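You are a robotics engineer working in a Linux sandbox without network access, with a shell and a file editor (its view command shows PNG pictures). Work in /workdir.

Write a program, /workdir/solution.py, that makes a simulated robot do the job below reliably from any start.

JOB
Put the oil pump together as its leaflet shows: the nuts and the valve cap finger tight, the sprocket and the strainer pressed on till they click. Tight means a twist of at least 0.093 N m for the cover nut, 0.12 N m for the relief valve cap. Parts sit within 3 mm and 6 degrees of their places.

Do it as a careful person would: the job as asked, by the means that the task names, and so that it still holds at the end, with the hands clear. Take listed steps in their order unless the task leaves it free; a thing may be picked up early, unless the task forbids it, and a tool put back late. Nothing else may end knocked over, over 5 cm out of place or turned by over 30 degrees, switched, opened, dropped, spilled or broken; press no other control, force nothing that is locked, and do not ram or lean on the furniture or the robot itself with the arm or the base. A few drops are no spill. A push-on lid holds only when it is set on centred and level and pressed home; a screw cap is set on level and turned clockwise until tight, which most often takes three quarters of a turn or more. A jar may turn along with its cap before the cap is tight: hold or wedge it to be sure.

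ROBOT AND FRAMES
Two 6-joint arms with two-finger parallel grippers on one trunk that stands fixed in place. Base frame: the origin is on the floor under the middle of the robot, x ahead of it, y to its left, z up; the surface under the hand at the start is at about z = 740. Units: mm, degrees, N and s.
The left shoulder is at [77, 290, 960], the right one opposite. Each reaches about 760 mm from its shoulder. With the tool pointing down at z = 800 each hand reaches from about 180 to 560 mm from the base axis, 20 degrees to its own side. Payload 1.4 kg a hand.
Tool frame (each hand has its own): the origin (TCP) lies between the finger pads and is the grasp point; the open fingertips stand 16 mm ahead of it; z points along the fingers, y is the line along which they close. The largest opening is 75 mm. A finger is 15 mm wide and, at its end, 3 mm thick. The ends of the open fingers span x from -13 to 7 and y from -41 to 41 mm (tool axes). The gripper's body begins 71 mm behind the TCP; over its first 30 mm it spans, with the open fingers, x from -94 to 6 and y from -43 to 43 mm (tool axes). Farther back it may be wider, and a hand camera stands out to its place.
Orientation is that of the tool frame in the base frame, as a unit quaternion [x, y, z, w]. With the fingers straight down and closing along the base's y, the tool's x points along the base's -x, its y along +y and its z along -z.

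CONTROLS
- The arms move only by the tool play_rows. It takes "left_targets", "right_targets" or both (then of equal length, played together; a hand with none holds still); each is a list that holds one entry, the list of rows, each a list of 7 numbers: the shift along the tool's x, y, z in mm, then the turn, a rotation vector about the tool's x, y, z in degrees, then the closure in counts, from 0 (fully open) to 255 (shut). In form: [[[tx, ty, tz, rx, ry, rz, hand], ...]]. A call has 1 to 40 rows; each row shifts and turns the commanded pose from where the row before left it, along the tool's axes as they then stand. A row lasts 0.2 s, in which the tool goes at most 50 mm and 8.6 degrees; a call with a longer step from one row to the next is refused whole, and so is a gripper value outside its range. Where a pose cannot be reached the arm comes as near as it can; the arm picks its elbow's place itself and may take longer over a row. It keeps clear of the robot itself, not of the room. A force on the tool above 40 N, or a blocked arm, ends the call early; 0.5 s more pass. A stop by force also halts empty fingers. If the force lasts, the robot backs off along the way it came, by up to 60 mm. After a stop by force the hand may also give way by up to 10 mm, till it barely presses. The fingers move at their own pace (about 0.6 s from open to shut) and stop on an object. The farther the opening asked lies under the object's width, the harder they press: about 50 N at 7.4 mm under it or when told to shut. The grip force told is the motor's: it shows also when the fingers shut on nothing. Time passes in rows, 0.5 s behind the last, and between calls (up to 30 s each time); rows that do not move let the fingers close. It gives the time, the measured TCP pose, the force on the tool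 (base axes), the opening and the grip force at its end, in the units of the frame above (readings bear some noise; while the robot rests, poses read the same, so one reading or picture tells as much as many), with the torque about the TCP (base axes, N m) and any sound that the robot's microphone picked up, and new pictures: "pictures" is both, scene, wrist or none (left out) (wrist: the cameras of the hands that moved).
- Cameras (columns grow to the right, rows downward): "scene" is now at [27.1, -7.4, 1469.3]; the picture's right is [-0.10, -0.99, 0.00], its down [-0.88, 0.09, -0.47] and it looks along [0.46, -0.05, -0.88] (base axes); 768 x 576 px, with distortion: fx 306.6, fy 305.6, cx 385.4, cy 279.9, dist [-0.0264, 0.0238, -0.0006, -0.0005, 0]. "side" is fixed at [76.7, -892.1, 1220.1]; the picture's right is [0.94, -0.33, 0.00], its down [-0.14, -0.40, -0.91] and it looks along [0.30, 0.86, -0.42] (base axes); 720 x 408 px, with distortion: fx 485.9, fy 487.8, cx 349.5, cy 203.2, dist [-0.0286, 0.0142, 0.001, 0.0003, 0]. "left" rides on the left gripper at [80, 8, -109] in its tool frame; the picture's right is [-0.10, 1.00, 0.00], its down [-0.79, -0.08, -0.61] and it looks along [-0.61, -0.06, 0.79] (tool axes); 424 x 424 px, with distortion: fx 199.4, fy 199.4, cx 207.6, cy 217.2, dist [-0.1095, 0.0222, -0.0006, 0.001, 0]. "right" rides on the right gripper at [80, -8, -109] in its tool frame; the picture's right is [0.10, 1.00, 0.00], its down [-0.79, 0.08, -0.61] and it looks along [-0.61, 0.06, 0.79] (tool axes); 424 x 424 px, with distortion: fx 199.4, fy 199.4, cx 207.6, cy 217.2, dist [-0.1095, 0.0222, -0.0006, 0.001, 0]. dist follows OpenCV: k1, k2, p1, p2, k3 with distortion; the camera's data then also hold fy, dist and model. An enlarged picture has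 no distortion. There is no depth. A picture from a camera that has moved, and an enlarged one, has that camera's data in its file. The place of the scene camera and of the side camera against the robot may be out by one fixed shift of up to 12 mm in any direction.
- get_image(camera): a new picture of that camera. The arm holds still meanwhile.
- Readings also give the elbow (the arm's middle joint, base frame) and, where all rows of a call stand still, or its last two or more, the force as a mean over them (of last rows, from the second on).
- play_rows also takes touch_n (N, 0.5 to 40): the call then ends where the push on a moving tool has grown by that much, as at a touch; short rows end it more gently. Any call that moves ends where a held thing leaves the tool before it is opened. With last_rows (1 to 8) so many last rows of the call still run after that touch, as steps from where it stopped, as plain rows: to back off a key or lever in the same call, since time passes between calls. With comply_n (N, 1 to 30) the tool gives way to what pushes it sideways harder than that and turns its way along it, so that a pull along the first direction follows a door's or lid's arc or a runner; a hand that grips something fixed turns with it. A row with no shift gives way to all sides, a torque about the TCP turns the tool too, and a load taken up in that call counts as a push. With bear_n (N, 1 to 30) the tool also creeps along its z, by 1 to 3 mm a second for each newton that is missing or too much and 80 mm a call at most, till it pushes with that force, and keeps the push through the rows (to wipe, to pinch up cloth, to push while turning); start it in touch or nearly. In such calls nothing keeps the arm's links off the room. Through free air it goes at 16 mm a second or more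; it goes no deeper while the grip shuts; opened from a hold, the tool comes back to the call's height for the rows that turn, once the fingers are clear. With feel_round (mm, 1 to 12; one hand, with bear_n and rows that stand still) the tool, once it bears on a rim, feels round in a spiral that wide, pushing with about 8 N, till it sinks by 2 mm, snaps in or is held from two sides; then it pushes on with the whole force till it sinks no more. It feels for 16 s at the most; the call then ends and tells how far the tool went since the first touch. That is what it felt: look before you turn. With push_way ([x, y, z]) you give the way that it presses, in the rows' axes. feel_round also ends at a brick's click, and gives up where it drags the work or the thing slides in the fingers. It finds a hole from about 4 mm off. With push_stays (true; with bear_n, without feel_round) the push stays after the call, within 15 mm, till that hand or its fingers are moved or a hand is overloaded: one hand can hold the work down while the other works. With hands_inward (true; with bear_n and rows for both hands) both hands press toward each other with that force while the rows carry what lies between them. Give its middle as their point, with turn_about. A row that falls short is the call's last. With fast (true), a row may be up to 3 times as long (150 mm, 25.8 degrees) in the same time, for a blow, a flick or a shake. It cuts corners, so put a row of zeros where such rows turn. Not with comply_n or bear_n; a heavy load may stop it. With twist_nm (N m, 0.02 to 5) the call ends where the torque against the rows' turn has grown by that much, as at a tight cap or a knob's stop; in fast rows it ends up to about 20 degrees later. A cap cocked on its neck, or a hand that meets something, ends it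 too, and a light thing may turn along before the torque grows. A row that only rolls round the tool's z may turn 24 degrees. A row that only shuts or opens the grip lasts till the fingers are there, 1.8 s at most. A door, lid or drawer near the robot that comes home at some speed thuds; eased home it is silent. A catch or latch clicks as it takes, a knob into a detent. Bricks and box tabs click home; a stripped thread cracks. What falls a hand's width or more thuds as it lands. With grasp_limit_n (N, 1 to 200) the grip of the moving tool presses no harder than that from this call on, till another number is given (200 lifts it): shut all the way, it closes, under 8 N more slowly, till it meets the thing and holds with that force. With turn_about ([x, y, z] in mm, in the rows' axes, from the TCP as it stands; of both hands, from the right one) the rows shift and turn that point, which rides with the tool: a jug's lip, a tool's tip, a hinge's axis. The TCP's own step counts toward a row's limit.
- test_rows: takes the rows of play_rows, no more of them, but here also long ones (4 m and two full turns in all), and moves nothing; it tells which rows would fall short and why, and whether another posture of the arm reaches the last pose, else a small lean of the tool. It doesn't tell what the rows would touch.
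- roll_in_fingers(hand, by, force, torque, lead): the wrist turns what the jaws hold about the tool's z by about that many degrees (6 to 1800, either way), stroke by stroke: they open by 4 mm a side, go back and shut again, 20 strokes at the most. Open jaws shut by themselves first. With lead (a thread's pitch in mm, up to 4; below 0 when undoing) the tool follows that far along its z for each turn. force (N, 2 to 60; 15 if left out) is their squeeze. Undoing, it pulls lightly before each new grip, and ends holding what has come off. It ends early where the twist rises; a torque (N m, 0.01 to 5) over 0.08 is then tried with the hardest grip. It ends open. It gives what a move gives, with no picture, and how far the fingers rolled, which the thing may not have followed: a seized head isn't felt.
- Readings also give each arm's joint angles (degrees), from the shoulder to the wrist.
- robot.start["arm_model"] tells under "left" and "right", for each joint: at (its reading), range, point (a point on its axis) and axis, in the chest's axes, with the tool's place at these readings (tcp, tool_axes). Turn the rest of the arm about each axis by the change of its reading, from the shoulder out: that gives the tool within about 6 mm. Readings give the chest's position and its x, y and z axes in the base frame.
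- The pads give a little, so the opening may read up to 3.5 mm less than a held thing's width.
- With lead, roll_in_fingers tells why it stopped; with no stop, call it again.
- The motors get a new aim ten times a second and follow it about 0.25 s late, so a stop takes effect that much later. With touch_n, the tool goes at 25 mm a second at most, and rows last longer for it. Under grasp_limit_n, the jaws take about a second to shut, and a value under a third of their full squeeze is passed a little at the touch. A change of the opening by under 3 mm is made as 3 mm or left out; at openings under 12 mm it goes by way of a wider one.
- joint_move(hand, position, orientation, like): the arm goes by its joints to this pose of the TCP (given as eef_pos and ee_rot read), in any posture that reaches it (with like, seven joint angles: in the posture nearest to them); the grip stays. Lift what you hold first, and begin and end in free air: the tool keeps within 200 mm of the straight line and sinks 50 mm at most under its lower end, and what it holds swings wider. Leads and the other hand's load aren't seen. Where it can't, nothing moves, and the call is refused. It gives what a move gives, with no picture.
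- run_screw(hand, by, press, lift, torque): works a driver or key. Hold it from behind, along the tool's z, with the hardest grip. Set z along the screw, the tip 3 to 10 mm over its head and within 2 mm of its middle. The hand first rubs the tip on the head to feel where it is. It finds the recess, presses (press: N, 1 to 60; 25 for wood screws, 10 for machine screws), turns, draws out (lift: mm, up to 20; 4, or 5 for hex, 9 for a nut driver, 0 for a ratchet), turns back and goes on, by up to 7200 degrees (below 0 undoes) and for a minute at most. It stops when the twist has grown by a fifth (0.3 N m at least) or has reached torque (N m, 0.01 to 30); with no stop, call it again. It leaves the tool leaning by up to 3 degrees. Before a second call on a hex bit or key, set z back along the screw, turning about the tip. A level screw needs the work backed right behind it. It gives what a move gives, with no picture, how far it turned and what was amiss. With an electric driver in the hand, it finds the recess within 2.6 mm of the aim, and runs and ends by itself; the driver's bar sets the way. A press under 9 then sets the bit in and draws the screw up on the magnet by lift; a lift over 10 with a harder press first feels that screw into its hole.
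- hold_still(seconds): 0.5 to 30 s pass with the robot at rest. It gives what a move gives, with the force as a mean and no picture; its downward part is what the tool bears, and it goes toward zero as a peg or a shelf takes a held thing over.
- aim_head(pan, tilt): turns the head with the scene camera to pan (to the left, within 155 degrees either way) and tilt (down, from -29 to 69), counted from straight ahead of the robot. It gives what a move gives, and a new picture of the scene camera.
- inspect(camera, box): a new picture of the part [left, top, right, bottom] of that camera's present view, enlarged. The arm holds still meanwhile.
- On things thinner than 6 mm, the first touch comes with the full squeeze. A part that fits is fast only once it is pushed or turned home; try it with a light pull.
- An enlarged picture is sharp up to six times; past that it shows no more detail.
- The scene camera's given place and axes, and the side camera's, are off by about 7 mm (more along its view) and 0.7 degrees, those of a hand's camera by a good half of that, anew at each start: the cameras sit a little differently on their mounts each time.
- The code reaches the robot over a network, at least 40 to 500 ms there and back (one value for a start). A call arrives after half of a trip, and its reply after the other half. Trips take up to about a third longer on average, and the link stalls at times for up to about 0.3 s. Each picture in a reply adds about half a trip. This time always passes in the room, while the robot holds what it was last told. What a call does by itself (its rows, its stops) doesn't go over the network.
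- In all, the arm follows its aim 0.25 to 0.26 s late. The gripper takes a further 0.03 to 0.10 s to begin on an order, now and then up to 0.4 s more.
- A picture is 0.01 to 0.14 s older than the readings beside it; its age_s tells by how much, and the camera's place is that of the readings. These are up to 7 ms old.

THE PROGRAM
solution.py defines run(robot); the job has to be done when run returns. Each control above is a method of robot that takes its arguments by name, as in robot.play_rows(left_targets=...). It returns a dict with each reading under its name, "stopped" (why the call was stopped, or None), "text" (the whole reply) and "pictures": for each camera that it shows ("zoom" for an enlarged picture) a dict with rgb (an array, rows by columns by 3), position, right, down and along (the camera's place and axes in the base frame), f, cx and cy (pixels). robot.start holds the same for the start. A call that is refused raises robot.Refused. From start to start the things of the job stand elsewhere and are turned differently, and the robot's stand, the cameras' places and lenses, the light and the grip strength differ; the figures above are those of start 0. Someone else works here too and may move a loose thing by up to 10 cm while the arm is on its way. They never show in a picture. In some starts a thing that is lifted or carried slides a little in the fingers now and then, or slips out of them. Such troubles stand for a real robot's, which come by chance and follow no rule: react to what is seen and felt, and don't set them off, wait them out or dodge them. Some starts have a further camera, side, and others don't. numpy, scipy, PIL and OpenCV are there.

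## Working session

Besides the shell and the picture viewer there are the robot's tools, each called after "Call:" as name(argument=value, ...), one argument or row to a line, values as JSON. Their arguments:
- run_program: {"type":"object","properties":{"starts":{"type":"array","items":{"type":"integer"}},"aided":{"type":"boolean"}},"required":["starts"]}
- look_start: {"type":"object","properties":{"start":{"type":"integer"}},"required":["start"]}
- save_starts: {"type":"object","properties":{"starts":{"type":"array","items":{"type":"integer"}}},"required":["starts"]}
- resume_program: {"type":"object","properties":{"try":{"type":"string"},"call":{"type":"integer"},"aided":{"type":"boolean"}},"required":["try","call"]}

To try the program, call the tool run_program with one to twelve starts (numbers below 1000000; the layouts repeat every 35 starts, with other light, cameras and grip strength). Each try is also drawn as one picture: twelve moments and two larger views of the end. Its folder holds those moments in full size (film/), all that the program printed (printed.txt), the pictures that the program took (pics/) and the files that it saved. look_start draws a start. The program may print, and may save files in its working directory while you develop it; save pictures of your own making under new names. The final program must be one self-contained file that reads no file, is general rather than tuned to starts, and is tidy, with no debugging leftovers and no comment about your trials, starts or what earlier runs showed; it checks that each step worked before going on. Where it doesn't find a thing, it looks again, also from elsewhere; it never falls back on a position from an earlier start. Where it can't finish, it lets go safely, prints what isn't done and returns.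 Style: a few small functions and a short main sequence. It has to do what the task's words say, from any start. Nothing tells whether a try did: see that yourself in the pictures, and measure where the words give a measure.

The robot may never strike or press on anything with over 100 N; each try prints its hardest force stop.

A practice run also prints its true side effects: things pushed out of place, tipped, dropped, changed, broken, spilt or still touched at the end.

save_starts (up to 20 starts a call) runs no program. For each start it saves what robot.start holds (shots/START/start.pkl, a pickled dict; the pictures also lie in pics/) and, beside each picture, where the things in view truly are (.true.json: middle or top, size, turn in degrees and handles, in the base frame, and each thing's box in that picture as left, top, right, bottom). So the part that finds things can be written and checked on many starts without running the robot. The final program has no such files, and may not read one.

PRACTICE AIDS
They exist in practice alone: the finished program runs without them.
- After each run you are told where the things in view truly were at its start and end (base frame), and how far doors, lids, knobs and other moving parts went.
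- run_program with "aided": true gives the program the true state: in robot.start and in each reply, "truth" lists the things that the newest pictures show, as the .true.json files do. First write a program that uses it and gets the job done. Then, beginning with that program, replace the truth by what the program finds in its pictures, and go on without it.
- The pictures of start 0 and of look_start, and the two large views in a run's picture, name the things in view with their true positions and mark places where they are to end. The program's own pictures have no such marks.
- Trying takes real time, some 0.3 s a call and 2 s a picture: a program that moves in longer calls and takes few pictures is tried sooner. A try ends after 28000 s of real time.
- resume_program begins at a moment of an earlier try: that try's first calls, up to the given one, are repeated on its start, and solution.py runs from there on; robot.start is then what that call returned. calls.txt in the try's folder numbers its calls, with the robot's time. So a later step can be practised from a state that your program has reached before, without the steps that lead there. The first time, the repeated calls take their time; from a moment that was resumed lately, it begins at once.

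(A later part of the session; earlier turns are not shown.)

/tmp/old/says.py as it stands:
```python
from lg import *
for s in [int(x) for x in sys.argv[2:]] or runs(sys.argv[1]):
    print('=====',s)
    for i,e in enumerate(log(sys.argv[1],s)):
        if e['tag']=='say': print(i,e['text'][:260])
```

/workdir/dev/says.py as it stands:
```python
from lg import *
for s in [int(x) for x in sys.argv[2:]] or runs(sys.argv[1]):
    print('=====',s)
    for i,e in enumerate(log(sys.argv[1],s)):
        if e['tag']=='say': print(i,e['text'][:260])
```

Call:
run_program(
  starts=[458,467,468,469,470,472,473,474,475,476,477,478],
  aided=true,
)

```text
start 458: the program ran to its end; ended at 1698 s after 817 calls; force stops 0; side effects: none; picture: runs/033_start458/film.png
truly, at the start (base frame, mm): oil pump body middle [289.0, 322.0, 776.0], turned -78.0 degrees; drive gear middle [301.0, -21.0, 782.0], turned -26.0 degrees; idler gear middle [417.0, 57.0, 753.0], turned -99.0 degrees; pump cover middle [254.0, 98.0, 755.0], turned -72.0 degrees; relief plunger middle [319.0, -389.0, 751.0], turned 2.0 degrees; relief spring middle [333.0, -357.0, 754.0], turned -179.0 degrees; cover nut middle [458.0, 61.0, 746.0], turned -131.0 degrees; cover nut middle [314.0, -462.0, 746.0], turned 24.0 degrees; cover nut middle [215.0, -193.0, 746.0], turned 167.0 degrees; drive sprocket middle [528.0, 348.0, 750.0], turned -57.0 degrees; relief valve cap middle [257.0, -107.0, 749.0], turned 175.0 degrees; pickup strainer middle [302.0, -269.0, 757.0], turned 162.0 degrees; valve board middle [427.0, -270.0, 752.0], turned -90.0 degrees; gear board middle [437.0, 310.0, 749.0], turned -90.0 degrees
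truly, at the end (base frame, mm): oil pump body middle [289.0, 322.0, 776.0], turned -78.0 degrees; drive gear middle [285.0, 338.0, 798.0], turned -128.0 degrees; idler gear middle [292.0, 307.0, 779.0], turned -50.0 degrees; pump cover middle [289.0, 322.0, 807.0], turned -78.0 degrees; relief plunger middle [309.0, 231.0, 767.0], turned 150.0 degrees; relief spring middle [309.0, 231.0, 792.0], turned 171.0 degrees; cover nut middle [299.0, 276.0, 806.0], turned 45.0 degrees; cover nut middle [249.0, 361.0, 806.0], turned -126.0 degrees; cover nut middle [308.0, 374.0, 806.0], turned -116.0 degrees; drive sprocket middle [285.0, 338.0, 833.0], turned 122.0 degrees; relief valve cap middle [309.0, 230.0, 816.0], turned -116.0 degrees; pickup strainer middle [269.0, 412.0, 806.0], turned -139.0 degrees; valve board middle [427.0, -270.0, 752.0], turned -90.0 degrees; gear board middle [437.0, 310.0, 749.0], turned -90.0 degrees
truly, parts that move: brake pad box inner wall turns from 90 (shut) to 0 (open) degrees: 0 at the start, 0 to 0 on the way, 0 at the end
Attempt 1 at the cover: the cover is not where it was.
The oil pump is assembled.
END 11 parts, worst 1.1 mm cover nut; tilts []
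MB 319 cpu 131 calls 615 looks 179

start 467: the program ran to its end; ended at 1589 s after 769 calls; force stops 0; side effects: none; picture: runs/033_start467/film.png
truly, at the start (base frame, mm): oil pump body middle [401.0, -53.0, 776.0], turned 89.0 degrees; drive gear middle [528.0, 256.0, 759.0], turned -92.0 degrees; idler gear middle [570.0, -45.0, 753.0], turned 94.0 degrees; pump cover middle [426.0, 213.0, 755.0], turned 131.0 degrees; relief plunger middle [673.0, -451.0, 751.0], turned -92.0 degrees; relief spring middle [442.0, -360.0, 754.0], turned 81.0 degrees; cover nut middle [355.0, -362.0, 746.0], turned -58.0 degrees; cover nut middle [462.0, -456.0, 746.0], turned 35.0 degrees; cover nut middle [478.0, -247.0, 746.0], turned 162.0 degrees; drive sprocket middle [591.0, 371.0, 750.0], turned -3.0 degrees; relief valve cap middle [400.0, -394.0, 749.0], turned 84.0 degrees; pickup strainer middle [689.0, -110.0, 757.0], turned 28.0 degrees; valve board middle [577.0, -370.0, 752.0], turned -90.0 degrees; gear board middle [653.0, 181.0, 749.0], turned -81.0 degrees; brake pad box right front ear middle [-24.0, -667.0, 741.0], turned to -0.0 degrees (shut 90.0, open 0.0)
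truly, at the end (base frame, mm): oil pump body middle [401.0, -53.0, 776.0], turned 89.0 degrees; drive gear middle [401.0, -69.0, 798.0], turned 96.0 degrees; idler gear middle [401.0, -37.0, 779.0], turned 149.0 degrees; pump cover middle [402.0, -53.0, 807.0], turned 89.0 degrees; relief plunger middle [403.0, 41.0, 767.0], turned -68.0 degrees; relief spring middle [404.0, 40.0, 792.0], turned -44.0 degrees; cover nut middle [370.0, -98.0, 806.0], turned -55.0 degrees; cover nut middle [430.0, -100.0, 806.0], turned 79.0 degrees; cover nut middle [402.0, -6.0, 806.0], turned -150.0 degrees; drive sprocket middle [401.0, -69.0, 833.0], turned -57.0 degrees; relief valve cap middle [403.0, 41.0, 816.0], turned -151.0 degrees; pickup strainer middle [399.0, -145.0, 806.0], turned 85.0 degrees; brake pad box right front ear middle [-24.0, -667.0, 741.0], turned to -0.0 degrees (shut 90.0, open 0.0)
truly, parts that move: brake pad box right front ear turns from 90 (shut) to 0 (open) degrees: -0 at the start, -0 to -0 on the way, -0 at the end; brake pad box right side turns from 90 (shut) to 0 (open) degrees: 0 at the start, 0 to 0 on the way, 0 at the end; brake pad box inner wall turns from 90 (shut) to 0 (open) degrees: 0 at the start, 0 to 0 on the way, 0 at the end; brake pad box wall top turns from 90 (shut) to 0 (open) degrees: -0 at the start, -0 to -0 on the way, -0 at the end
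Attempt 1 at the valve cap: the valve cap is not where it was.
The oil pump is assembled.
END 11 parts, worst 1.7 mm relief spring; tilts []
MB 304 cpu 105 calls 579 looks 167

start 468: the program ran to its end; ended at 1382 s after 748 calls; force stops 0; side effects: none; picture: runs/033_start468/film.png
truly, at the start (base frame, mm): oil pump body middle [340.0, 59.0, 776.0], turned 44.0 degrees; drive gear middle [563.0, 297.0, 782.0], turned -161.0 degrees; idler gear middle [380.0, 231.0, 753.0], turned 4.0 degrees; pump cover middle [330.0, 397.0, 755.0], turned 41.0 degrees; relief plunger middle [275.0, -320.0, 751.0], turned 95.0 degrees; relief spring middle [575.0, 118.0, 754.0], turned 1.0 degrees; cover nut middle [528.0, -46.0, 746.0], turned 23.0 degrees; cover nut middle [564.0, -123.0, 746.0], turned 64.0 degrees; cover nut middle [370.0, -149.0, 746.0], turned 126.0 degrees; drive sprocket middle [457.0, 250.0, 761.0], turned 83.0 degrees; relief valve cap middle [579.0, 81.0, 749.0], turned -72.0 degrees; pickup strainer middle [440.0, -339.0, 757.0], turned -148.0 degrees; valve board middle [464.0, -214.0, 752.0], turned -75.0 degrees; gear board middle [466.0, 376.0, 749.0], turned -89.0 degrees
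truly, at the end (base frame, mm): oil pump body middle [340.0, 59.0, 776.0], turned 44.0 degrees; drive gear middle [328.0, 48.0, 798.0], turned -6.0 degrees; idler gear middle [351.0, 70.0, 779.0], turned -21.0 degrees; pump cover middle [340.0, 58.0, 807.0], turned 44.0 degrees; relief plunger middle [408.0, 124.0, 767.0], turned -118.0 degrees; relief spring middle [408.0, 124.0, 792.0], turned 31.0 degrees; cover nut middle [286.0, 49.0, 806.0], turned 46.0 degrees; cover nut middle [327.0, 6.0, 806.0], turned 104.0 degrees; cover nut middle [374.0, 91.0, 806.0], turned -135.0 degrees; drive sprocket middle [328.0, 48.0, 833.0], turned 46.0 degrees; relief valve cap middle [408.0, 124.0, 816.0], turned -46.0 degrees; pickup strainer middle [273.0, -4.0, 806.0], turned -59.0 degrees; gear board middle [466.0, 376.0, 749.0], turned -89.0 degrees; brake pad box right front ear middle [-124.0, -517.0, 741.0], turned to -0.0 degrees (shut 90.0, open 0.0); valve board middle [464.0, -214.0, 752.0], turned -75.0 degrees; brake pad box inner wall middle [-76.0, -630.0, 741.0], turned to 0.0 degrees (shut 90.0, open 0.0)
truly, parts that move: brake pad box inner wall turns from 90 (shut) to 0 (open) degrees: 0 at the start, 0 to 0 on the way, 0 at the end; brake pad box right front ear turns from 90 (shut) to 0 (open) degrees: -0 at the start, -0 to -0 on the way, -0 at the end; brake pad box wall top turns from 90 (shut) to 0 (open) degrees: -0 at the start, -0 to -0 on the way, -0 at the end; brake pad box front wall turns from 90 (shut) to 0 (open) degrees: -0 at the start, -0 to -0 on the way, -0 at the end
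The oil pump is assembled.
END 11 parts, worst 1.2 mm pickup strainer; tilts []
MB 299 cpu 81 calls 568 looks 169

start 469: the program ran to its end; ended at 4875 s after 2548 calls; force stops 0; side effects: none; picture: runs/033_start469/film.png
truly, at the start (base frame, mm): oil pump body middle [545.0, 92.0, 776.0], turned -79.0 degrees; drive gear middle [374.0, 257.0, 782.0], turned 140.0 degrees; idler gear middle [499.0, 301.0, 753.0], turned 90.0 degrees; pump cover middle [279.0, 218.0, 755.0], turned -81.0 degrees; relief plunger middle [377.0, -249.0, 751.0], turned -26.0 degrees; relief spring middle [423.0, -271.0, 754.0], turned 59.0 degrees; cover nut middle [283.0, -66.0, 746.0], turned 75.0 degrees; cover nut middle [279.0, -105.0, 746.0], turned -146.0 degrees; cover nut middle [353.0, 24.0, 746.0], turned 145.0 degrees; drive sprocket middle [352.0, 460.0, 750.0], turned -96.0 degrees; relief valve cap middle [533.0, -78.0, 749.0], turned 115.0 degrees; pickup strainer middle [423.0, -375.0, 757.0], turned 47.0 degrees; valve board middle [477.0, -220.0, 752.0], turned -90.0 degrees; gear board middle [528.0, 367.0, 749.0], turned -54.0 degrees
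truly, at the end (base frame, mm): oil pump body middle [545.0, 92.0, 776.0], turned -79.0 degrees; drive gear middle [541.0, 107.0, 798.0], turned -29.0 degrees; idler gear middle [548.0, 76.0, 779.0], turned -17.0 degrees; pump cover middle [544.0, 91.0, 807.0], turned -79.0 degrees; relief plunger middle [563.0, -1.0, 767.0], turned 60.0 degrees; relief spring middle [562.0, -2.0, 792.0], turned 24.0 degrees; cover nut middle [565.0, 143.0, 806.0], turned 153.0 degrees; cover nut middle [506.0, 131.0, 806.0], turned -89.0 degrees; cover nut middle [554.0, 45.0, 806.0], turned 142.0 degrees; drive sprocket middle [541.0, 107.0, 833.0], turned 51.0 degrees; relief valve cap middle [563.0, -1.0, 816.0], turned 132.0 degrees; pickup strainer middle [324.0, 85.0, 774.0], turned -123.0 degrees; brake pad box right front ear middle [-124.0, -517.0, 741.0], turned to -0.0 degrees (shut 90.0, open 0.0); brake pad box inner wall middle [-76.0, -630.0, 741.0], turned to 0.0 degrees (shut 90.0, open 0.0); brake pad box wall top middle [-101.0, -630.0, 741.0], turned to -0.0 degrees (shut 90.0, open 0.0)
truly, parts that move: brake pad box right front ear turns from 90 (shut) to 0 (open) degrees: -0 at the start, -0 to -0 on the way, -0 at the end; brake pad box inner wall turns from 90 (shut) to 0 (open) degrees: 0 at the start, 0 to 0 on the way, 0 at the end; brake pad box wall top turns from 90 (shut) to 0 (open) degrees: -0 at the start, -0 to -0 on the way, -0 at the end
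Attempt 1 at the strainer: the strainer is not where it was.
Attempt 2 at the strainer: the strainer could not be brought to its place.
Attempt 3 at the strainer: the strainer could not be brought to its place.
Attempt 4 at the strainer: the strainer could not be brought to its place.
Attempt 5 at the strainer: the strainer could not be brought to its place.
Attempt 6 at the strainer: the strainer could not be brought to its place.
Attempt 7 at the strainer: the strainer could not be brought to its place.
Attempt 8 at the strainer: the strainer could not be brought to its place.
Not done: strainer.
END 11 parts, worst 227.8 mm pickup strainer; tilts [('pickup strainer', 180)]
MB 312 cpu 268 calls 2058 looks 395

start 470: the program ran to its end; ended at 1899 s after 1229 calls; force stops 0; side effects: none; picture: runs/033_start470/film.png
truly, at the start (base frame, mm): oil pump body middle [546.0, 66.0, 776.0], turned -88.0 degrees; drive gear middle [418.0, 245.0, 782.0], turned -7.0 degrees; idler gear middle [560.0, 342.0, 753.0], turned -177.0 degrees; pump cover middle [281.0, 241.0, 755.0], turned 156.0 degrees; relief plunger middle [271.0, -34.0, 751.0], turned 45.0 degrees; relief spring middle [342.0, 30.0, 754.0], turned 16.0 degrees; cover nut middle [409.0, -92.0, 746.0], turned -142.0 degrees; cover nut middle [436.0, 143.0, 746.0], turned -25.0 degrees; cover nut middle [260.0, -213.0, 746.0], turned 0.0 degrees; drive sprocket middle [386.0, 384.0, 759.0], turned 99.0 degrees; relief valve cap middle [308.0, -212.0, 749.0], turned -179.0 degrees; pickup strainer middle [322.0, -121.0, 757.0], turned 149.0 degrees; gear board middle [442.0, 413.0, 749.0], turned -76.0 degrees; valve board middle [477.0, -220.0, 752.0], turned -90.0 degrees
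truly, at the end (base frame, mm): oil pump body middle [546.0, 66.0, 776.0], turned -88.0 degrees; drive gear middle [546.0, 82.0, 798.0], turned -87.0 degrees; idler gear middle [547.0, 50.0, 779.0], turned 114.0 degrees; pump cover middle [546.0, 66.0, 807.0], turned -88.0 degrees; relief plunger middle [551.0, -28.0, 767.0], turned -44.0 degrees; relief spring middle [550.0, -29.0, 792.0], turned 35.0 degrees; cover nut middle [574.0, 113.0, 806.0], turned -87.0 degrees; cover nut middle [548.0, 19.0, 806.0], turned -37.0 degrees; cover nut middle [515.0, 111.0, 806.0], turned 80.0 degrees; drive sprocket middle [546.0, 82.0, 833.0], turned -50.0 degrees; relief valve cap middle [550.0, -28.0, 816.0], turned -46.0 degrees; pickup strainer middle [543.0, 158.0, 806.0], turned 38.0 degrees; gear board middle [442.0, 413.0, 749.0], turned -76.0 degrees; brake pad box right front ear middle [-124.0, -517.0, 741.0], turned to -0.0 degrees (shut 90.0, open 0.0); brake pad box inner wall middle [-76.0, -630.0, 741.0], turned to 0.0 degrees (shut 90.0, open 0.0); valve board middle [477.0, -220.0, 752.0], turned -90.0 degrees
truly, parts that move: brake pad box front wall turns from 90 (shut) to 0 (open) degrees: -0 at the start, -0 to -0 on the way, -0 at the end; brake pad box right side turns from 90 (shut) to 0 (open) degrees: 0 at the start, 0 to 0 on the way, 0 at the end; brake pad box inner wall turns from 90 (shut) to 0 (open) degrees: 0 at the start, 0 to 0 on the way, 0 at the end; brake pad box right front ear turns from 90 (shut) to 0 (open) degrees: -0 at the start, -0 to -0 on the way, -0 at the end; brake pad box wall top turns from 90 (shut) to 0 (open) degrees: -0 at the start, -0 to -0 on the way, -0 at the end
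Attempt 1 at the spring: the spring is not where it was.
Attempt 1 at the strainer: the strainer is not seen in the hand.
Attempt 2 at the strainer: the strainer is not seen in its place.
The oil pump is assembled.
END 11 parts, worst 1.7 mm relief plunger; tilts []
MB 306 cpu 116 calls 946 looks 236

start 472: the program ran to its end; ended at 1791 s after 855 calls; force stops 0; side effects: none; picture: runs/033_start472/film.png
truly, at the start (base frame, mm): oil pump body middle [430.0, -66.0, 776.0], turned -92.0 degrees; drive gear middle [311.0, 166.0, 782.0], turned 4.0 degrees; idler gear middle [301.0, 75.0, 753.0], turned 43.0 degrees; pump cover middle [272.0, -89.0, 755.0], turned -169.0 degrees; relief plunger middle [417.0, -518.0, 751.0], turned 51.0 degrees; relief spring middle [412.0, -354.0, 754.0], turned -101.0 degrees; cover nut middle [380.0, -429.0, 746.0], turned 153.0 degrees; cover nut middle [574.0, -127.0, 746.0], turned 93.0 degrees; cover nut middle [417.0, -274.0, 746.0], turned -66.0 degrees; drive sprocket middle [494.0, 230.0, 768.0], turned 175.0 degrees; relief valve cap middle [366.0, -236.0, 749.0], turned -43.0 degrees; pickup strainer middle [607.0, -466.0, 757.0], turned 106.0 degrees; valve board middle [477.0, -370.0, 752.0], turned -90.0 degrees; gear board middle [513.0, 212.0, 749.0], turned -105.0 degrees
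truly, at the end (base frame, mm): oil pump body middle [430.0, -66.0, 776.0], turned -92.0 degrees; drive gear middle [431.0, -50.0, 798.0], turned 8.0 degrees; idler gear middle [429.0, -82.0, 779.0], turned 55.0 degrees; pump cover middle [431.0, -66.0, 807.0], turned -92.0 degrees; relief plunger middle [426.0, -160.0, 767.0], turned -74.0 degrees; relief spring middle [426.0, -158.0, 792.0], turned -113.0 degrees; cover nut middle [402.0, -19.0, 806.0], turned -153.0 degrees; cover nut middle [428.0, -113.0, 806.0], turned 79.0 degrees; cover nut middle [462.0, -21.0, 806.0], turned -30.0 degrees; drive sprocket middle [431.0, -50.0, 833.0], turned 149.0 degrees; relief valve cap middle [426.0, -160.0, 816.0], turned 58.0 degrees; pickup strainer middle [434.0, 26.0, 806.0], turned 74.0 degrees; valve board middle [477.0, -370.0, 752.0], turned -90.0 degrees
truly, parts that move: brake pad box right front ear turns from 90 (shut) to 0 (open) degrees: -0 at the start, -0 to -0 on the way, -0 at the end; brake pad box inner wall turns from 90 (shut) to 0 (open) degrees: 0 at the start, 0 to 0 on the way, 0 at the end
Attempt 1 at the spring: the spring is not where it was.
The oil pump is assembled.
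END 11 parts, worst 2.1 mm relief spring; tilts []
MB 301 cpu 113 calls 648 looks 184

start 473: the program ran to its end; ended at 1952 s after 1223 calls; force stops 0; side effects: none; picture: runs/033_start473/film.png
truly, at the start (base frame, mm): oil pump body middle [546.0, 57.0, 776.0], turned -72.0 degrees; drive gear middle [470.0, 342.0, 782.0], turned -71.0 degrees; idler gear middle [305.0, 147.0, 753.0], turned -13.0 degrees; pump cover middle [336.0, 405.0, 755.0], turned 117.0 degrees; relief plunger middle [435.0, -110.0, 751.0], turned 7.0 degrees; relief spring middle [330.0, -319.0, 754.0], turned -50.0 degrees; cover nut middle [627.0, -113.0, 746.0], turned -102.0 degrees; cover nut middle [334.0, -77.0, 746.0], turned -47.0 degrees; cover nut middle [293.0, -128.0, 746.0], turned -120.0 degrees; drive sprocket middle [538.0, 251.0, 764.0], turned -130.0 degrees; relief valve cap middle [483.0, -358.0, 749.0], turned 99.0 degrees; pickup strainer middle [602.0, -372.0, 757.0], turned -36.0 degrees; valve board middle [551.0, -233.0, 752.0], turned -93.0 degrees; gear board middle [580.0, 342.0, 749.0], turned -85.0 degrees; brake pad box right front ear middle [-74.0, -517.0, 741.0], turned to -0.0 degrees (shut 90.0, open 0.0); brake pad box inner wall middle [-26.0, -630.0, 741.0], turned to 0.0 degrees (shut 90.0, open 0.0)
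truly, at the end (base frame, mm): oil pump body middle [546.0, 57.0, 776.0], turned -72.0 degrees; drive gear middle [541.0, 72.0, 798.0], turned -112.0 degrees; idler gear middle [551.0, 41.0, 779.0], turned -100.0 degrees; pump cover middle [546.0, 56.0, 807.0], turned -72.0 degrees; relief plunger middle [575.0, -33.0, 767.0], turned -41.0 degrees; relief spring middle [576.0, -33.0, 792.0], turned -88.0 degrees; cover nut middle [561.0, 12.0, 806.0], turned -42.0 degrees; cover nut middle [560.0, 110.0, 806.0], turned 28.0 degrees; cover nut middle [503.0, 91.0, 806.0], turned -29.0 degrees; drive sprocket middle [541.0, 72.0, 833.0], turned 78.0 degrees; relief valve cap middle [576.0, -32.0, 816.0], turned 130.0 degrees; pickup strainer middle [517.0, 144.0, 806.0], turned 136.0 degrees; brake pad box right front ear middle [-74.0, -517.0, 741.0], turned to -0.0 degrees (shut 90.0, open 0.0); brake pad box inner wall middle [-26.0, -630.0, 741.0], turned to 0.0 degrees (shut 90.0, open 0.0); brake pad box wall top middle [-51.0, -630.0, 741.0], turned to -0.0 degrees (shut 90.0, open 0.0); brake pad box front wall middle [-76.0, -630.0, 741.0], turned to -0.0 degrees (shut 90.0, open 0.0)
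truly, parts that move: brake pad box right front ear turns from 90 (shut) to 0 (open) degrees: -0 at the start, -0 to -0 on the way, -0 at the end; brake pad box inner wall turns from 90 (shut) to 0 (open) degrees: 0 at the start, 0 to 0 on the way, 0 at the end; brake pad box wall top turns from 90 (shut) to 0 (open) degrees: -0 at the start, -0 to -0 on the way, -0 at the end; brake pad box front wall turns from 90 (shut) to 0 (open) degrees: -0 at the start, -0 to -0 on the way, -0 at the end; brake pad box right side turns from 90 (shut) to 0 (open) degrees: 0 at the start, 0 to 0 on the way, 0 at the end
Attempt 1 at the idler gear: the idler gear is not where it was.
The oil pump is assembled.
END 11 parts, worst 1.1 mm relief spring; tilts []
MB 322 cpu 128 calls 963 looks 237

start 474: the program ran to its end; ended at 1441 s after 791 calls; force stops 0; side effects: none; picture: runs/033_start474/film.png
truly, at the start (base frame, mm): oil pump body middle [431.0, -23.0, 776.0], turned -88.0 degrees; drive gear middle [561.0, 221.0, 782.0], turned 157.0 degrees; idler gear middle [397.0, 395.0, 753.0], turned 108.0 degrees; pump cover middle [354.0, 258.0, 755.0], turned -80.0 degrees; relief plunger middle [538.0, -275.0, 751.0], turned 105.0 degrees; relief spring middle [578.0, -405.0, 754.0], turned -60.0 degrees; cover nut middle [235.0, -49.0, 746.0], turned -141.0 degrees; cover nut middle [578.0, -214.0, 746.0], turned -117.0 degrees; cover nut middle [373.0, -301.0, 746.0], turned 20.0 degrees; drive sprocket middle [555.0, -41.0, 750.0], turned 175.0 degrees; relief valve cap middle [358.0, -264.0, 749.0], turned 28.0 degrees; pickup strainer middle [327.0, -183.0, 757.0], turned 73.0 degrees; gear board middle [474.0, 275.0, 749.0],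 turned -85.0 degrees; valve board middle [477.0, -320.0, 752.0], turned -90.0 degrees
truly, at the end (base frame, mm): oil pump body middle [431.0, -23.0, 776.0], turned -88.0 degrees; drive gear middle [430.0, -7.0, 798.0], turned 128.0 degrees; idler gear middle [432.0, -39.0, 779.0], turned 34.0 degrees; pump cover middle [431.0, -23.0, 807.0], turned -88.0 degrees; relief plunger middle [435.0, -117.0, 767.0], turned 122.0 degrees; relief spring middle [433.0, -116.0, 792.0], turned -24.0 degrees; cover nut middle [433.0, -70.0, 806.0], turned 140.0 degrees; cover nut middle [460.0, 24.0, 806.0], turned -86.0 degrees; cover nut middle [400.0, 22.0, 806.0], turned 29.0 degrees; drive sprocket middle [430.0, -7.0, 833.0], turned 158.0 degrees; relief valve cap middle [434.0, -117.0, 816.0], turned 122.0 degrees; pickup strainer middle [428.0, 69.0, 806.0], turned 115.0 degrees; valve board middle [477.0, -320.0, 752.0], turned -90.0 degrees; gear board middle [474.0, 275.0, 749.0], turned -85.0 degrees
truly, parts that move: brake pad box right front ear turns from 90 (shut) to 0 (open) degrees: -0 at the start, -0 to -0 on the way, -0 at the end; brake pad box inner wall turns from 90 (shut) to 0 (open) degrees: 0 at the start, 0 to 0 on the way, 0 at the end
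The oil pump is assembled.
END 11 parts, worst 1.6 mm relief spring; tilts []
MB 316 cpu 92 calls 601 looks 179

start 475: the program ran to its end; ended at 1440 s after 785 calls; force stops 0; side effects: none; picture: runs/033_start475/film.png
truly, at the start (base frame, mm): oil pump body middle [457.0, -142.0, 776.0], turned -178.0 degrees; drive gear middle [595.0, 1.0, 782.0], turned 156.0 degrees; idler gear middle [515.0, -5.0, 753.0], turned 99.0 degrees; pump cover middle [428.0, 200.0, 755.0], turned 55.0 degrees; relief plunger middle [410.0, -429.0, 751.0], turned 2.0 degrees; relief spring middle [524.0, -311.0, 754.0], turned -167.0 degrees; cover nut middle [440.0, -296.0, 746.0], turned 177.0 degrees; cover nut middle [648.0, -122.0, 746.0], turned 145.0 degrees; cover nut middle [409.0, -332.0, 746.0], turned 141.0 degrees; drive sprocket middle [642.0, 277.0, 750.0], turned 117.0 degrees; relief valve cap middle [634.0, -263.0, 749.0], turned 155.0 degrees; pickup strainer middle [480.0, -386.0, 757.0], turned 170.0 degrees; valve board middle [577.0, -370.0, 752.0], turned -90.0 degrees; gear board middle [585.0, 215.0, 749.0], turned -73.0 degrees
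truly, at the end (base frame, mm): oil pump body middle [457.0, -142.0, 776.0], turned -178.0 degrees; drive gear middle [473.0, -141.0, 798.0], turned -178.0 degrees; idler gear middle [441.0, -142.0, 779.0], turned 68.0 degrees; pump cover middle [458.0, -141.0, 807.0], turned -178.0 degrees; relief plunger middle [363.0, -144.0, 767.0], turned 60.0 degrees; relief spring middle [363.0, -143.0, 792.0], turned -132.0 degrees; cover nut middle [410.0, -143.0, 806.0], turned -129.0 degrees; cover nut middle [504.0, -170.0, 806.0], turned 134.0 degrees; cover nut middle [502.0, -110.0, 806.0], turned 133.0 degrees; drive sprocket middle [473.0, -141.0, 833.0], turned 67.0 degrees; relief valve cap middle [363.0, -144.0, 816.0], turned -129.0 degrees; pickup strainer middle [549.0, -139.0, 806.0], turned 123.0 degrees; brake pad box right front ear middle [-24.0, -667.0, 741.0], turned to -0.0 degrees (shut 90.0, open 0.0)
truly, parts that move: brake pad box right front ear turns from 90 (shut) to 0 (open) degrees: -0 at the start, -0 to -0 on the way, -0 at the end; brake pad box right side turns from 90 (shut) to 0 (open) degrees: 0 at the start, 0 to 0 on the way, 0 at the end
The oil pump is assembled.
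END 11 parts, worst 2.3 mm relief spring; tilts []
MB 321 cpu 96 calls 602 looks 172

start 476: the program ran to its end; ended at 1544 s after 831 calls; force stops 0; side effects: none; picture: runs/033_start476/film.png
truly, at the start (base frame, mm): oil pump body middle [434.0, 40.0, 776.0], turned -159.0 degrees; drive gear middle [648.0, 87.0, 782.0], turned 166.0 degrees; idler gear middle [615.0, 199.0, 753.0], turned 179.0 degrees; pump cover middle [333.0, 263.0, 755.0], turned 37.0 degrees; relief plunger middle [383.0, -377.0, 751.0], turned -60.0 degrees; relief spring middle [299.0, -178.0, 754.0], turned 107.0 degrees; cover nut middle [320.0, -101.0, 746.0], turned 53.0 degrees; cover nut middle [358.0, -121.0, 746.0], turned -149.0 degrees; cover nut middle [380.0, -220.0, 746.0], turned 95.0 degrees; drive sprocket middle [460.0, 351.0, 763.0], turned 109.0 degrees; relief valve cap middle [419.0, -285.0, 749.0], turned 139.0 degrees; pickup strainer middle [455.0, -184.0, 757.0], turned -61.0 degrees; valve board middle [527.0, -270.0, 752.0], turned -90.0 degrees; gear board middle [513.0, 359.0, 749.0], turned -61.0 degrees
truly, at the end (base frame, mm): oil pump body middle [434.0, 40.0, 776.0], turned -159.0 degrees; drive gear middle [449.0, 46.0, 798.0], turned -180.0 degrees; idler gear middle [419.0, 34.0, 779.0], turned -161.0 degrees; pump cover middle [434.0, 41.0, 807.0], turned -160.0 degrees; relief plunger middle [346.0, 6.0, 767.0], turned -147.0 degrees; relief spring middle [346.0, 8.0, 792.0], turned 90.0 degrees; cover nut middle [488.0, 29.0, 806.0], turned 82.0 degrees; cover nut middle [390.0, 23.0, 806.0], turned -88.0 degrees; cover nut middle [466.0, 85.0, 806.0], turned -149.0 degrees; drive sprocket middle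 [449.0, 46.0, 833.0], turned -61.0 degrees; relief valve cap middle [346.0, 7.0, 816.0], turned -148.0 degrees; pickup strainer middle [520.0, 73.0, 806.0], turned -72.0 degrees; brake pad box right front ear middle [-74.0, -567.0, 741.0], turned to -0.0 degrees (shut 90.0, open 0.0); gear board middle [513.0, 359.0, 749.0], turned -61.0 degrees
truly, parts that move: brake pad box right front ear turns from 90 (shut) to 0 (open) degrees: -0 at the start, -0 to -0 on the way, -0 at the end; brake pad box inner wall turns from 90 (shut) to 0 (open) degrees: 0 at the start, 0 to 0 on the way, 0 at the end; brake pad box wall top turns from 90 (shut) to 0 (open) degrees: -0 at the start, -0 to -0 on the way, -0 at the end; brake pad box right side turns from 90 (shut) to 0 (open) degrees: 0 at the start, 0 to 0 on the way, 0 at the end
Attempt 1 at the nut: the nut is not where it was.
The oil pump is assembled.
END 11 parts, worst 1.7 mm relief spring; tilts []
MB 333 cpu 110 calls 625 looks 183

start 477: the program ran to its end; ended at 1445 s after 782 calls; force stops 0; side effects: none; picture: runs/033_start477/film.png
truly, at the start (base frame, mm): oil pump body middle [466.0, 77.0, 776.0], turned -89.0 degrees; drive gear middle [603.0, 199.0, 782.0], turned 109.0 degrees; idler gear middle [297.0, 336.0, 753.0], turned -5.0 degrees; pump cover middle [349.0, 462.0, 755.0], turned 143.0 degrees; relief plunger middle [621.0, -106.0, 751.0], turned 16.0 degrees; relief spring middle [583.0, -110.0, 754.0], turned 51.0 degrees; cover nut middle [369.0, -96.0, 746.0], turned 128.0 degrees; cover nut middle [361.0, 98.0, 746.0], turned -156.0 degrees; cover nut middle [317.0, 45.0, 746.0], turned -162.0 degrees; drive sprocket middle [597.0, 51.0,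 750.0], turned -161.0 degrees; relief valve cap middle [573.0, -179.0, 749.0], turned 149.0 degrees; pickup strainer middle [439.0, -187.0, 757.0], turned -10.0 degrees; gear board middle [537.0, 360.0, 749.0], turned -90.0 degrees; valve board middle [527.0, -220.0, 752.0], turned -90.0 degrees
truly, at the end (base frame, mm): oil pump body middle [466.0, 77.0, 776.0], turned -89.0 degrees; drive gear middle [465.0, 93.0, 798.0], turned 91.0 degrees; idler gear middle [466.0, 61.0, 779.0], turned -67.0 degrees; pump cover middle [465.0, 77.0, 807.0], turned -89.0 degrees; relief plunger middle [467.0, -16.0, 767.0], turned 36.0 degrees; relief spring middle [466.0, -17.0, 792.0], turned 67.0 degrees; cover nut middle [435.0, 123.0, 806.0], turned -117.0 degrees; cover nut middle [467.0, 30.0, 806.0], turned -108.0 degrees; cover nut middle [495.0, 124.0, 806.0], turned -146.0 degrees; drive sprocket middle [465.0, 93.0, 833.0], turned -77.0 degrees; relief valve cap middle [467.0, -17.0, 816.0], turned -167.0 degrees; pickup strainer middle [464.0, 169.0, 806.0], turned -95.0 degrees; brake pad box right front ear middle [-73.0, -517.0, 741.0], turned to -0.0 degrees (shut 90.0, open 0.0); brake pad box inner wall middle [-26.0, -630.0, 741.0], turned to 0.0 degrees (shut 90.0, open 0.0); brake pad box wall top middle [-51.0, -630.0, 741.0], turned to -0.0 degrees (shut 90.0, open 0.0); brake pad box front wall middle [-76.0, -630.0, 741.0], turned to -0.0 degrees (shut 90.0, open 0.0)
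truly, parts that move: brake pad box right front ear turns from 90 (shut) to 0 (open) degrees: -0 at the start, -0 to -0 on the way, -0 at the end; brake pad box front wall turns from 90 (shut) to 0 (open) degrees: -0 at the start, -0 to -0 on the way, -0 at the end; brake pad box inner wall turns from 90 (shut) to 0 (open) degrees: 0 at the start, 0 to 0 on the way, 0 at the end; brake pad box wall top turns from 90 (shut) to 0 (open) degrees: -0 at the start, -0 to -0 on the way, -0 at the end
The oil pump is assembled.
END 11 parts, worst 1.6 mm relief spring; tilts []
MB 316 cpu 89 calls 598 looks 173

start 478: the program ran to its end; ended at 1404 s after 725 calls; force stops 0; side effects: none; picture: runs/033_start478/film.png
truly, at the start (base frame, mm): oil pump body middle [360.0, 4.0, 776.0], turned -101.0 degrees; drive gear middle [628.0, 289.0, 782.0], turned -64.0 degrees; idler gear middle [417.0, 456.0, 753.0], turned -110.0 degrees; pump cover middle [322.0, 243.0, 755.0], turned 46.0 degrees; relief plunger middle [272.0, -340.0, 751.0], turned 175.0 degrees; relief spring middle [537.0, -39.0, 754.0], turned 85.0 degrees; cover nut middle [295.0, -240.0, 746.0], turned -113.0 degrees; cover nut middle [411.0, -305.0, 746.0], turned -82.0 degrees; cover nut middle [555.0, -296.0, 746.0], turned 149.0 degrees; drive sprocket middle [513.0, 404.0, 760.0], turned 103.0 degrees; relief valve cap middle [539.0, -81.0, 749.0], turned 84.0 degrees; pickup strainer middle [381.0, -193.0, 757.0], turned -19.0 degrees; gear board middle [468.0, 284.0, 749.0], turned -84.0 degrees; valve board middle [477.0, -270.0, 752.0], turned -90.0 degrees
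truly, at the end (base frame, mm): oil pump body middle [360.0, 5.0, 776.0], turned -101.0 degrees; drive gear middle [363.0, 20.0, 798.0], turned -140.0 degrees; idler gear middle [357.0, -11.0, 779.0], turned 141.0 degrees; pump cover middle [360.0, 4.0, 807.0], turned -101.0 degrees; relief plunger middle [343.0, -88.0, 767.0], turned -107.0 degrees; relief spring middle [342.0, -88.0, 792.0], turned 59.0 degrees; cover nut middle [352.0, -42.0, 806.0], turned -47.0 degrees; cover nut middle [398.0, 44.0, 806.0], turned 42.0 degrees; cover nut middle [339.0, 55.0, 806.0], turned 170.0 degrees; drive sprocket middle [363.0, 20.0, 833.0], turned 22.0 degrees; relief valve cap middle [343.0, -88.0, 816.0], turned 130.0 degrees; pickup strainer middle [377.0, 95.0, 806.0], turned 102.0 degrees; gear board middle [468.0, 284.0, 749.0], turned -84.0 degrees; valve board middle [477.0, -270.0, 752.0], turned -90.0 degrees
truly, parts that move: brake pad box right front ear turns from 90 (shut) to 0 (open) degrees: -0 at the start, -0 to -0 on the way, -0 at the end; brake pad box inner wall turns from 90 (shut) to 0 (open) degrees: 0 at the start, 0 to 0 on the way, 0 at the end; brake pad box wall top turns from 90 (shut) to 0 (open) degrees: -0 at the start, -0 to -0 on the way, -0 at the end; brake pad box front wall turns from 90 (shut) to 0 (open) degrees: -0 at the start, -0 to -0 on the way, -0 at the end
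The oil pump is assembled.
END 11 parts, worst 1.3 mm cover nut; tilts []
MB 316 cpu 101 calls 549 looks 165
```

```bash
cd /workdir/dev; export OPENBLAS_NUM_THREADS=1; python3 says.py 33 469 | grep -v "moved by" | sed -n '/>> strainer/,$p' | head -48 | cut -c1-190; python3 says.py 33 470 | grep -v "moved by" | sed -n '/>> strainer/,$p' | cut -c1-170
```

```text
1185 >> strainer t 1751.6
1189   recognised strainer 0.02 [ 462.1 -343.2  750. ] tilt 77 low 739.5
1192   recognised strainer 0.09 [ 450.6 -407.7  748.2] tilt 74 low 739.9
1195 PRINT Attempt 1 at the strainer: the strainer is not where it was.
1206 survey 11 parts ['strainer 180']
1207 >> strainer t 1795.6
1210   recognised strainer 1.44 [ 368.2 -323.   807.4] tilt 180 low 739.2
1213 plan strainer right final=False grip 56 tilt 180>180 cost 388.7 lean 0>0 q [-12.  36. 113.  35.  -1.  62.] [ 28.  33. 118.  33.  -2. -57.] 0.6s
1229   fed [-0.1  0.1  6.4]: at [ 229.2 -260.8   66.6] tilt 179.8 yaw 58 F [-1.7, 0.5, 7.3] Mz 0.01 w 46.7 lag 9.9  
1236   recognised strainer 1.53 [ 328.3 -181.9  807.3] tilt 180 low 739.0
1239 plan strainer right final=False grip 56 tilt 180>180 cost 388.7 lean 0>0 q [ 27.  33. 118.  33.  -2. -53.] [ 14.  33. 118.  33.  -2.  57.] 0.9s
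1256   fed [-0.2 -0.1  6.5]: at [ 229.4 -260.9   66.7] tilt 179.6 yaw 142 F [-0.7, -1.3, 7.8] Mz 0.04 w 46.7 lag 10.3  
1263   recognised strainer 1.44 [ 329.1 -179.7  806.8] tilt 180 low 738.6
1266 plan strainer right final=False grip 56 tilt 180>180 cost 388.7 lean 0>0 q [ 14.  33. 118.  33.  -2.  58.] [ 28.  32. 119.  32.  -2. -65.] 0.9s
1282   fed [ 0.1 -0.6  6.3]: at [ 229.9 -260.8   66.5] tilt 179.1 yaw 37 F [-2.5, -1.0, 9.2] Mz 0.03 w 46.5 lag 10.3  
1289   recognised strainer 1.64 [ 328.9 -181.9  806.2] tilt 180 low 737.9
1292 plan strainer right final=False grip 56 tilt 180>180 cost 388.7 lean 0>0 q [ 26.  35. 114.  35.  -1. -34.] [ 29.  32. 119.  32.  -1. -66.] 0.9s
1309   fed [-0.6 -0.3  6.1]: at [ 229.5 -261.4   66.3] tilt 179.2 yaw -70 F [-3.2, -0.6, 8.9] Mz 0.05 w 46.2 lag 10.7  
1316   recognised strainer 1.59 [ 329.3 -181.9  806.5] tilt 180 low 738.2
1319 plan strainer right final=False grip 56 tilt 180>180 cost 388.7 lean 0>0 q [ 27.  34. 116.  34.  -1. -48.] [ 28.  33. 118.  33.  -1. -57.] 0.9s
1339   fed [0.5 0.2 6.1]: at [ 229.2 -260.2   66.3] tilt 179.8 yaw -91 F [1.0, 1.3, 8.4] Mz -0.03 w 46.2 lag 10.4  
1346   recognised strainer 1.43 [ 329.8 -182.   806.5] tilt 180 low 738.2
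1349 plan strainer right final=False grip 56 tilt 180>180 cost 388.7 lean 0>0 q [ 28.  32. 119.  32.  -2. -63.] [ 16.  31. 121.  31.  -2.  45.] 0.8s
1365   fed [0.1 0.3 6.3]: at [ 225.2 -280.2   66.5] tilt 179.5 yaw 140 F [-1.1, -0.5, 7.5] Mz 0.0 w 46.5 lag 11.4  
1372   recognised strainer 1.44 [ 307.2 -182.2  808. ] tilt 180 low 739.8
1375 plan strainer right final=False grip 56 tilt 180>180 cost 388.7 lean 0>0 q [ 29.  31. 122.  31.  -2. -47.] [ 16.  31. 122.  31.  -2.  50.] 0.8s
1392   fed [-0.6 -0.4  6.9]: at [ 225.8 -281.    67.1] tilt 179.8 yaw 147 F [-1.0, -0.8, 5.9] Mz 0.07 w 46.0 lag 9.6  
1399   recognised strainer 1.44 [ 307.9 -179.2  807.1] tilt 180 low 738.9
1402 plan strainer right final=False grip 56 tilt 180>180 cost 388.7 lean 0>0 q [ 29.  31. 121.  31.  -2. -47.] [ 29.  31. 121.  31.  -2. -48.] 0.9s
1418   fed [-0.2  0.3  6.3]: at [ 225.1 -280.5   66.5] tilt 179.3 yaw -103 F [-1.2, -1.0, 9.1] Mz 0.03 w 46.2 lag 10.2  
1425   recognised strainer 1.50 [ 307.  -182.1  807.6] tilt 180 low 739.4
1428 plan strainer right final=False grip 56 tilt 180>180 cost 388.7 lean 0>0 q [ 29.  30. 123.  30.  -2. -53.] [ 17.  32. 120.  31.  -2.  43.] 0.8s
1445   fed [0.5 0.3 6.5]: at [ 225.3 -279.8   66.7] tilt 179.7 yaw 154 F [-1.2, -1.2, 8.8] Mz 0.01 w 46.2 lag 11.6  
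1449 PRINT Attempt 2 at the strainer: the strainer could not be brought to its place.
1460 survey 11 parts ['strainer 180']
1461 >> strainer t 2178.4
1465   recognised strainer 1.43 [ 307.7 -179.5  807.8] tilt 180 low 739.6
1470   recognised strainer 1.42 [ 307.8 -178.9  807.8] tilt 180 low 739.5
1473 plan strainer right final=False grip 56 tilt 180>180 cost 389.0 lean 0>0 q [ 29.  31. 121.  31.  -2. -46.] [ 51.  48.  88.  47.  -2. -68.] 0.8s
1489   fed [-0.1  0.4  7.2]: at [  52.2 -226.5   67.4] tilt 179.5 yaw -58 F [-1.1, -1.3, 6.5] Mz 0.04 w 46.7 lag 12.8  
1496   recognised strainer 1.40 [329.7  -3.7 807.6] tilt 180 low 739.4
1499 plan strainer left final=False grip 56 tilt 180>180 cost 388.9 lean 0>0 q [-42.  47.  92.  41.   2. -73.] [-30.  32. 119.  28.   2.  42.] 1.0s
1517   fed [0.4 0.1 7. ]: at [-124.2 -191.9   67.2] tilt 179.5 yaw 157 F [-3.3, 1.0, 9.0] Mz -0.04 w 46.5 lag 11.4  
1524   recognised strainer 1.33 [330.1 182.6 809.2] tilt 180 low 741.0
1527 plan strainer left final=False grip 56 tilt 180>180 cost 389.4 lean 8>8 q [-35.  33. 120.  30.  -5.  63.] [-39.  51.  86.  46.   9. -64.] 0.7s
1548   fed [ 0.3 -0.6  8.1]: at [  53.2 -226.3   68.3] tilt 179.2 yaw 28 F [2.3, -1.2, 4.5] Mz 0.01 w 46.7 lag 9.7  
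1555   recognised strainer 1.44 [329.4   1.7 807.6] tilt 180 low 739.4
1558 plan strainer left final=False grip 56 tilt 180>180 cost 388.8 lean 0>0 q [-53.  47.  91.  41.   2.  66.] [-17.  31. 121.  27.   2. -51.] 1.0s
1347 >> strainer t 1702.8
1352   recognised strainer 1.23 [ 288.5 -147.9  747.8] tilt 76 low 738.3
1355 plan strainer left final=True grip 56 tilt 76>0 cost 6.7 lean 37>39 q [-39.  65.  66.  50.  39. -82.] [-21.  32.  98.  14. -18. -27.] 0.0s
1368 PRINT Attempt 1 at the strainer: the strainer is not seen in the hand.
1379 survey 11 parts []
1380 >> strainer t 1767.8
1385   seen 0.11 high -99.0 [-92.    0.   32.    0.    0.   99.7]
1389   seen 0.17 high -99.0 [-92.    0.   32.    0.    0.   99.7]
1390 PRINT Attempt 2 at the strainer: the strainer is not seen in its place.
1401 survey 11 parts ['strainer 75']
1402 >> strainer t 1803.7
1405   recognised strainer 1.14 [ 281.1 -151.9  748.1] tilt 76 low 738.0
1410   recognised strainer 1.17 [ 281.3 -152.7  747.2] tilt 76 low 737.4
1413 plan strainer left final=True grip 56 tilt 76>0 cost 7.3 lean 37>39 q [-48.  58.  68.  50.  39.  89.] [  1.  53.  72.  50.  41. -92.] 0.0s
1437   fed [ 0.3  0.6 -3.7]: at [-93.2  -0.2  35.9] tilt 0.1 yaw -0 F [0.5, -0.2, -0.4] Mz 0.01 w 46.2 lag -1.0  
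1443   seen 0.89 high 0.6 [-91.7   0.2  32.6   0.6  -0.6  -0.4]
1451   push 4: at [-93.4   0.6  31.8] tilt 0.9 yaw -0 F [1.9, -0.1, 4.4] Mz 0.03 w 46.2 lag 14.6  
1453   push 8: at [-93.7   0.1  30.5] tilt 0.6 yaw -0 F [0.2, 0.6, 7.0] Mz -0.03 w 46.2 lag 29.0  
1455   push 12: at [-94.4   0.1  28.7] tilt 0.7 yaw -0 F [0.8, 0.5, 10.9] Mz 0.03 w 46.2 lag 42.7  
1457   push 16: at [-94.6  -0.4  27.3] tilt 0.6 yaw -0 F [-0.4, 0.3, 15.5] Mz 0.01 w 46.2 lag 56.8  
1459   push 20: at [-94.5  -0.7  25.3] tilt 1.0 yaw -0 F [-3.1, 0.1, 17.9] Mz 0.11 w 46.2 lag 69.2  snap
1465 PRINT The oil pump is assembled.
```

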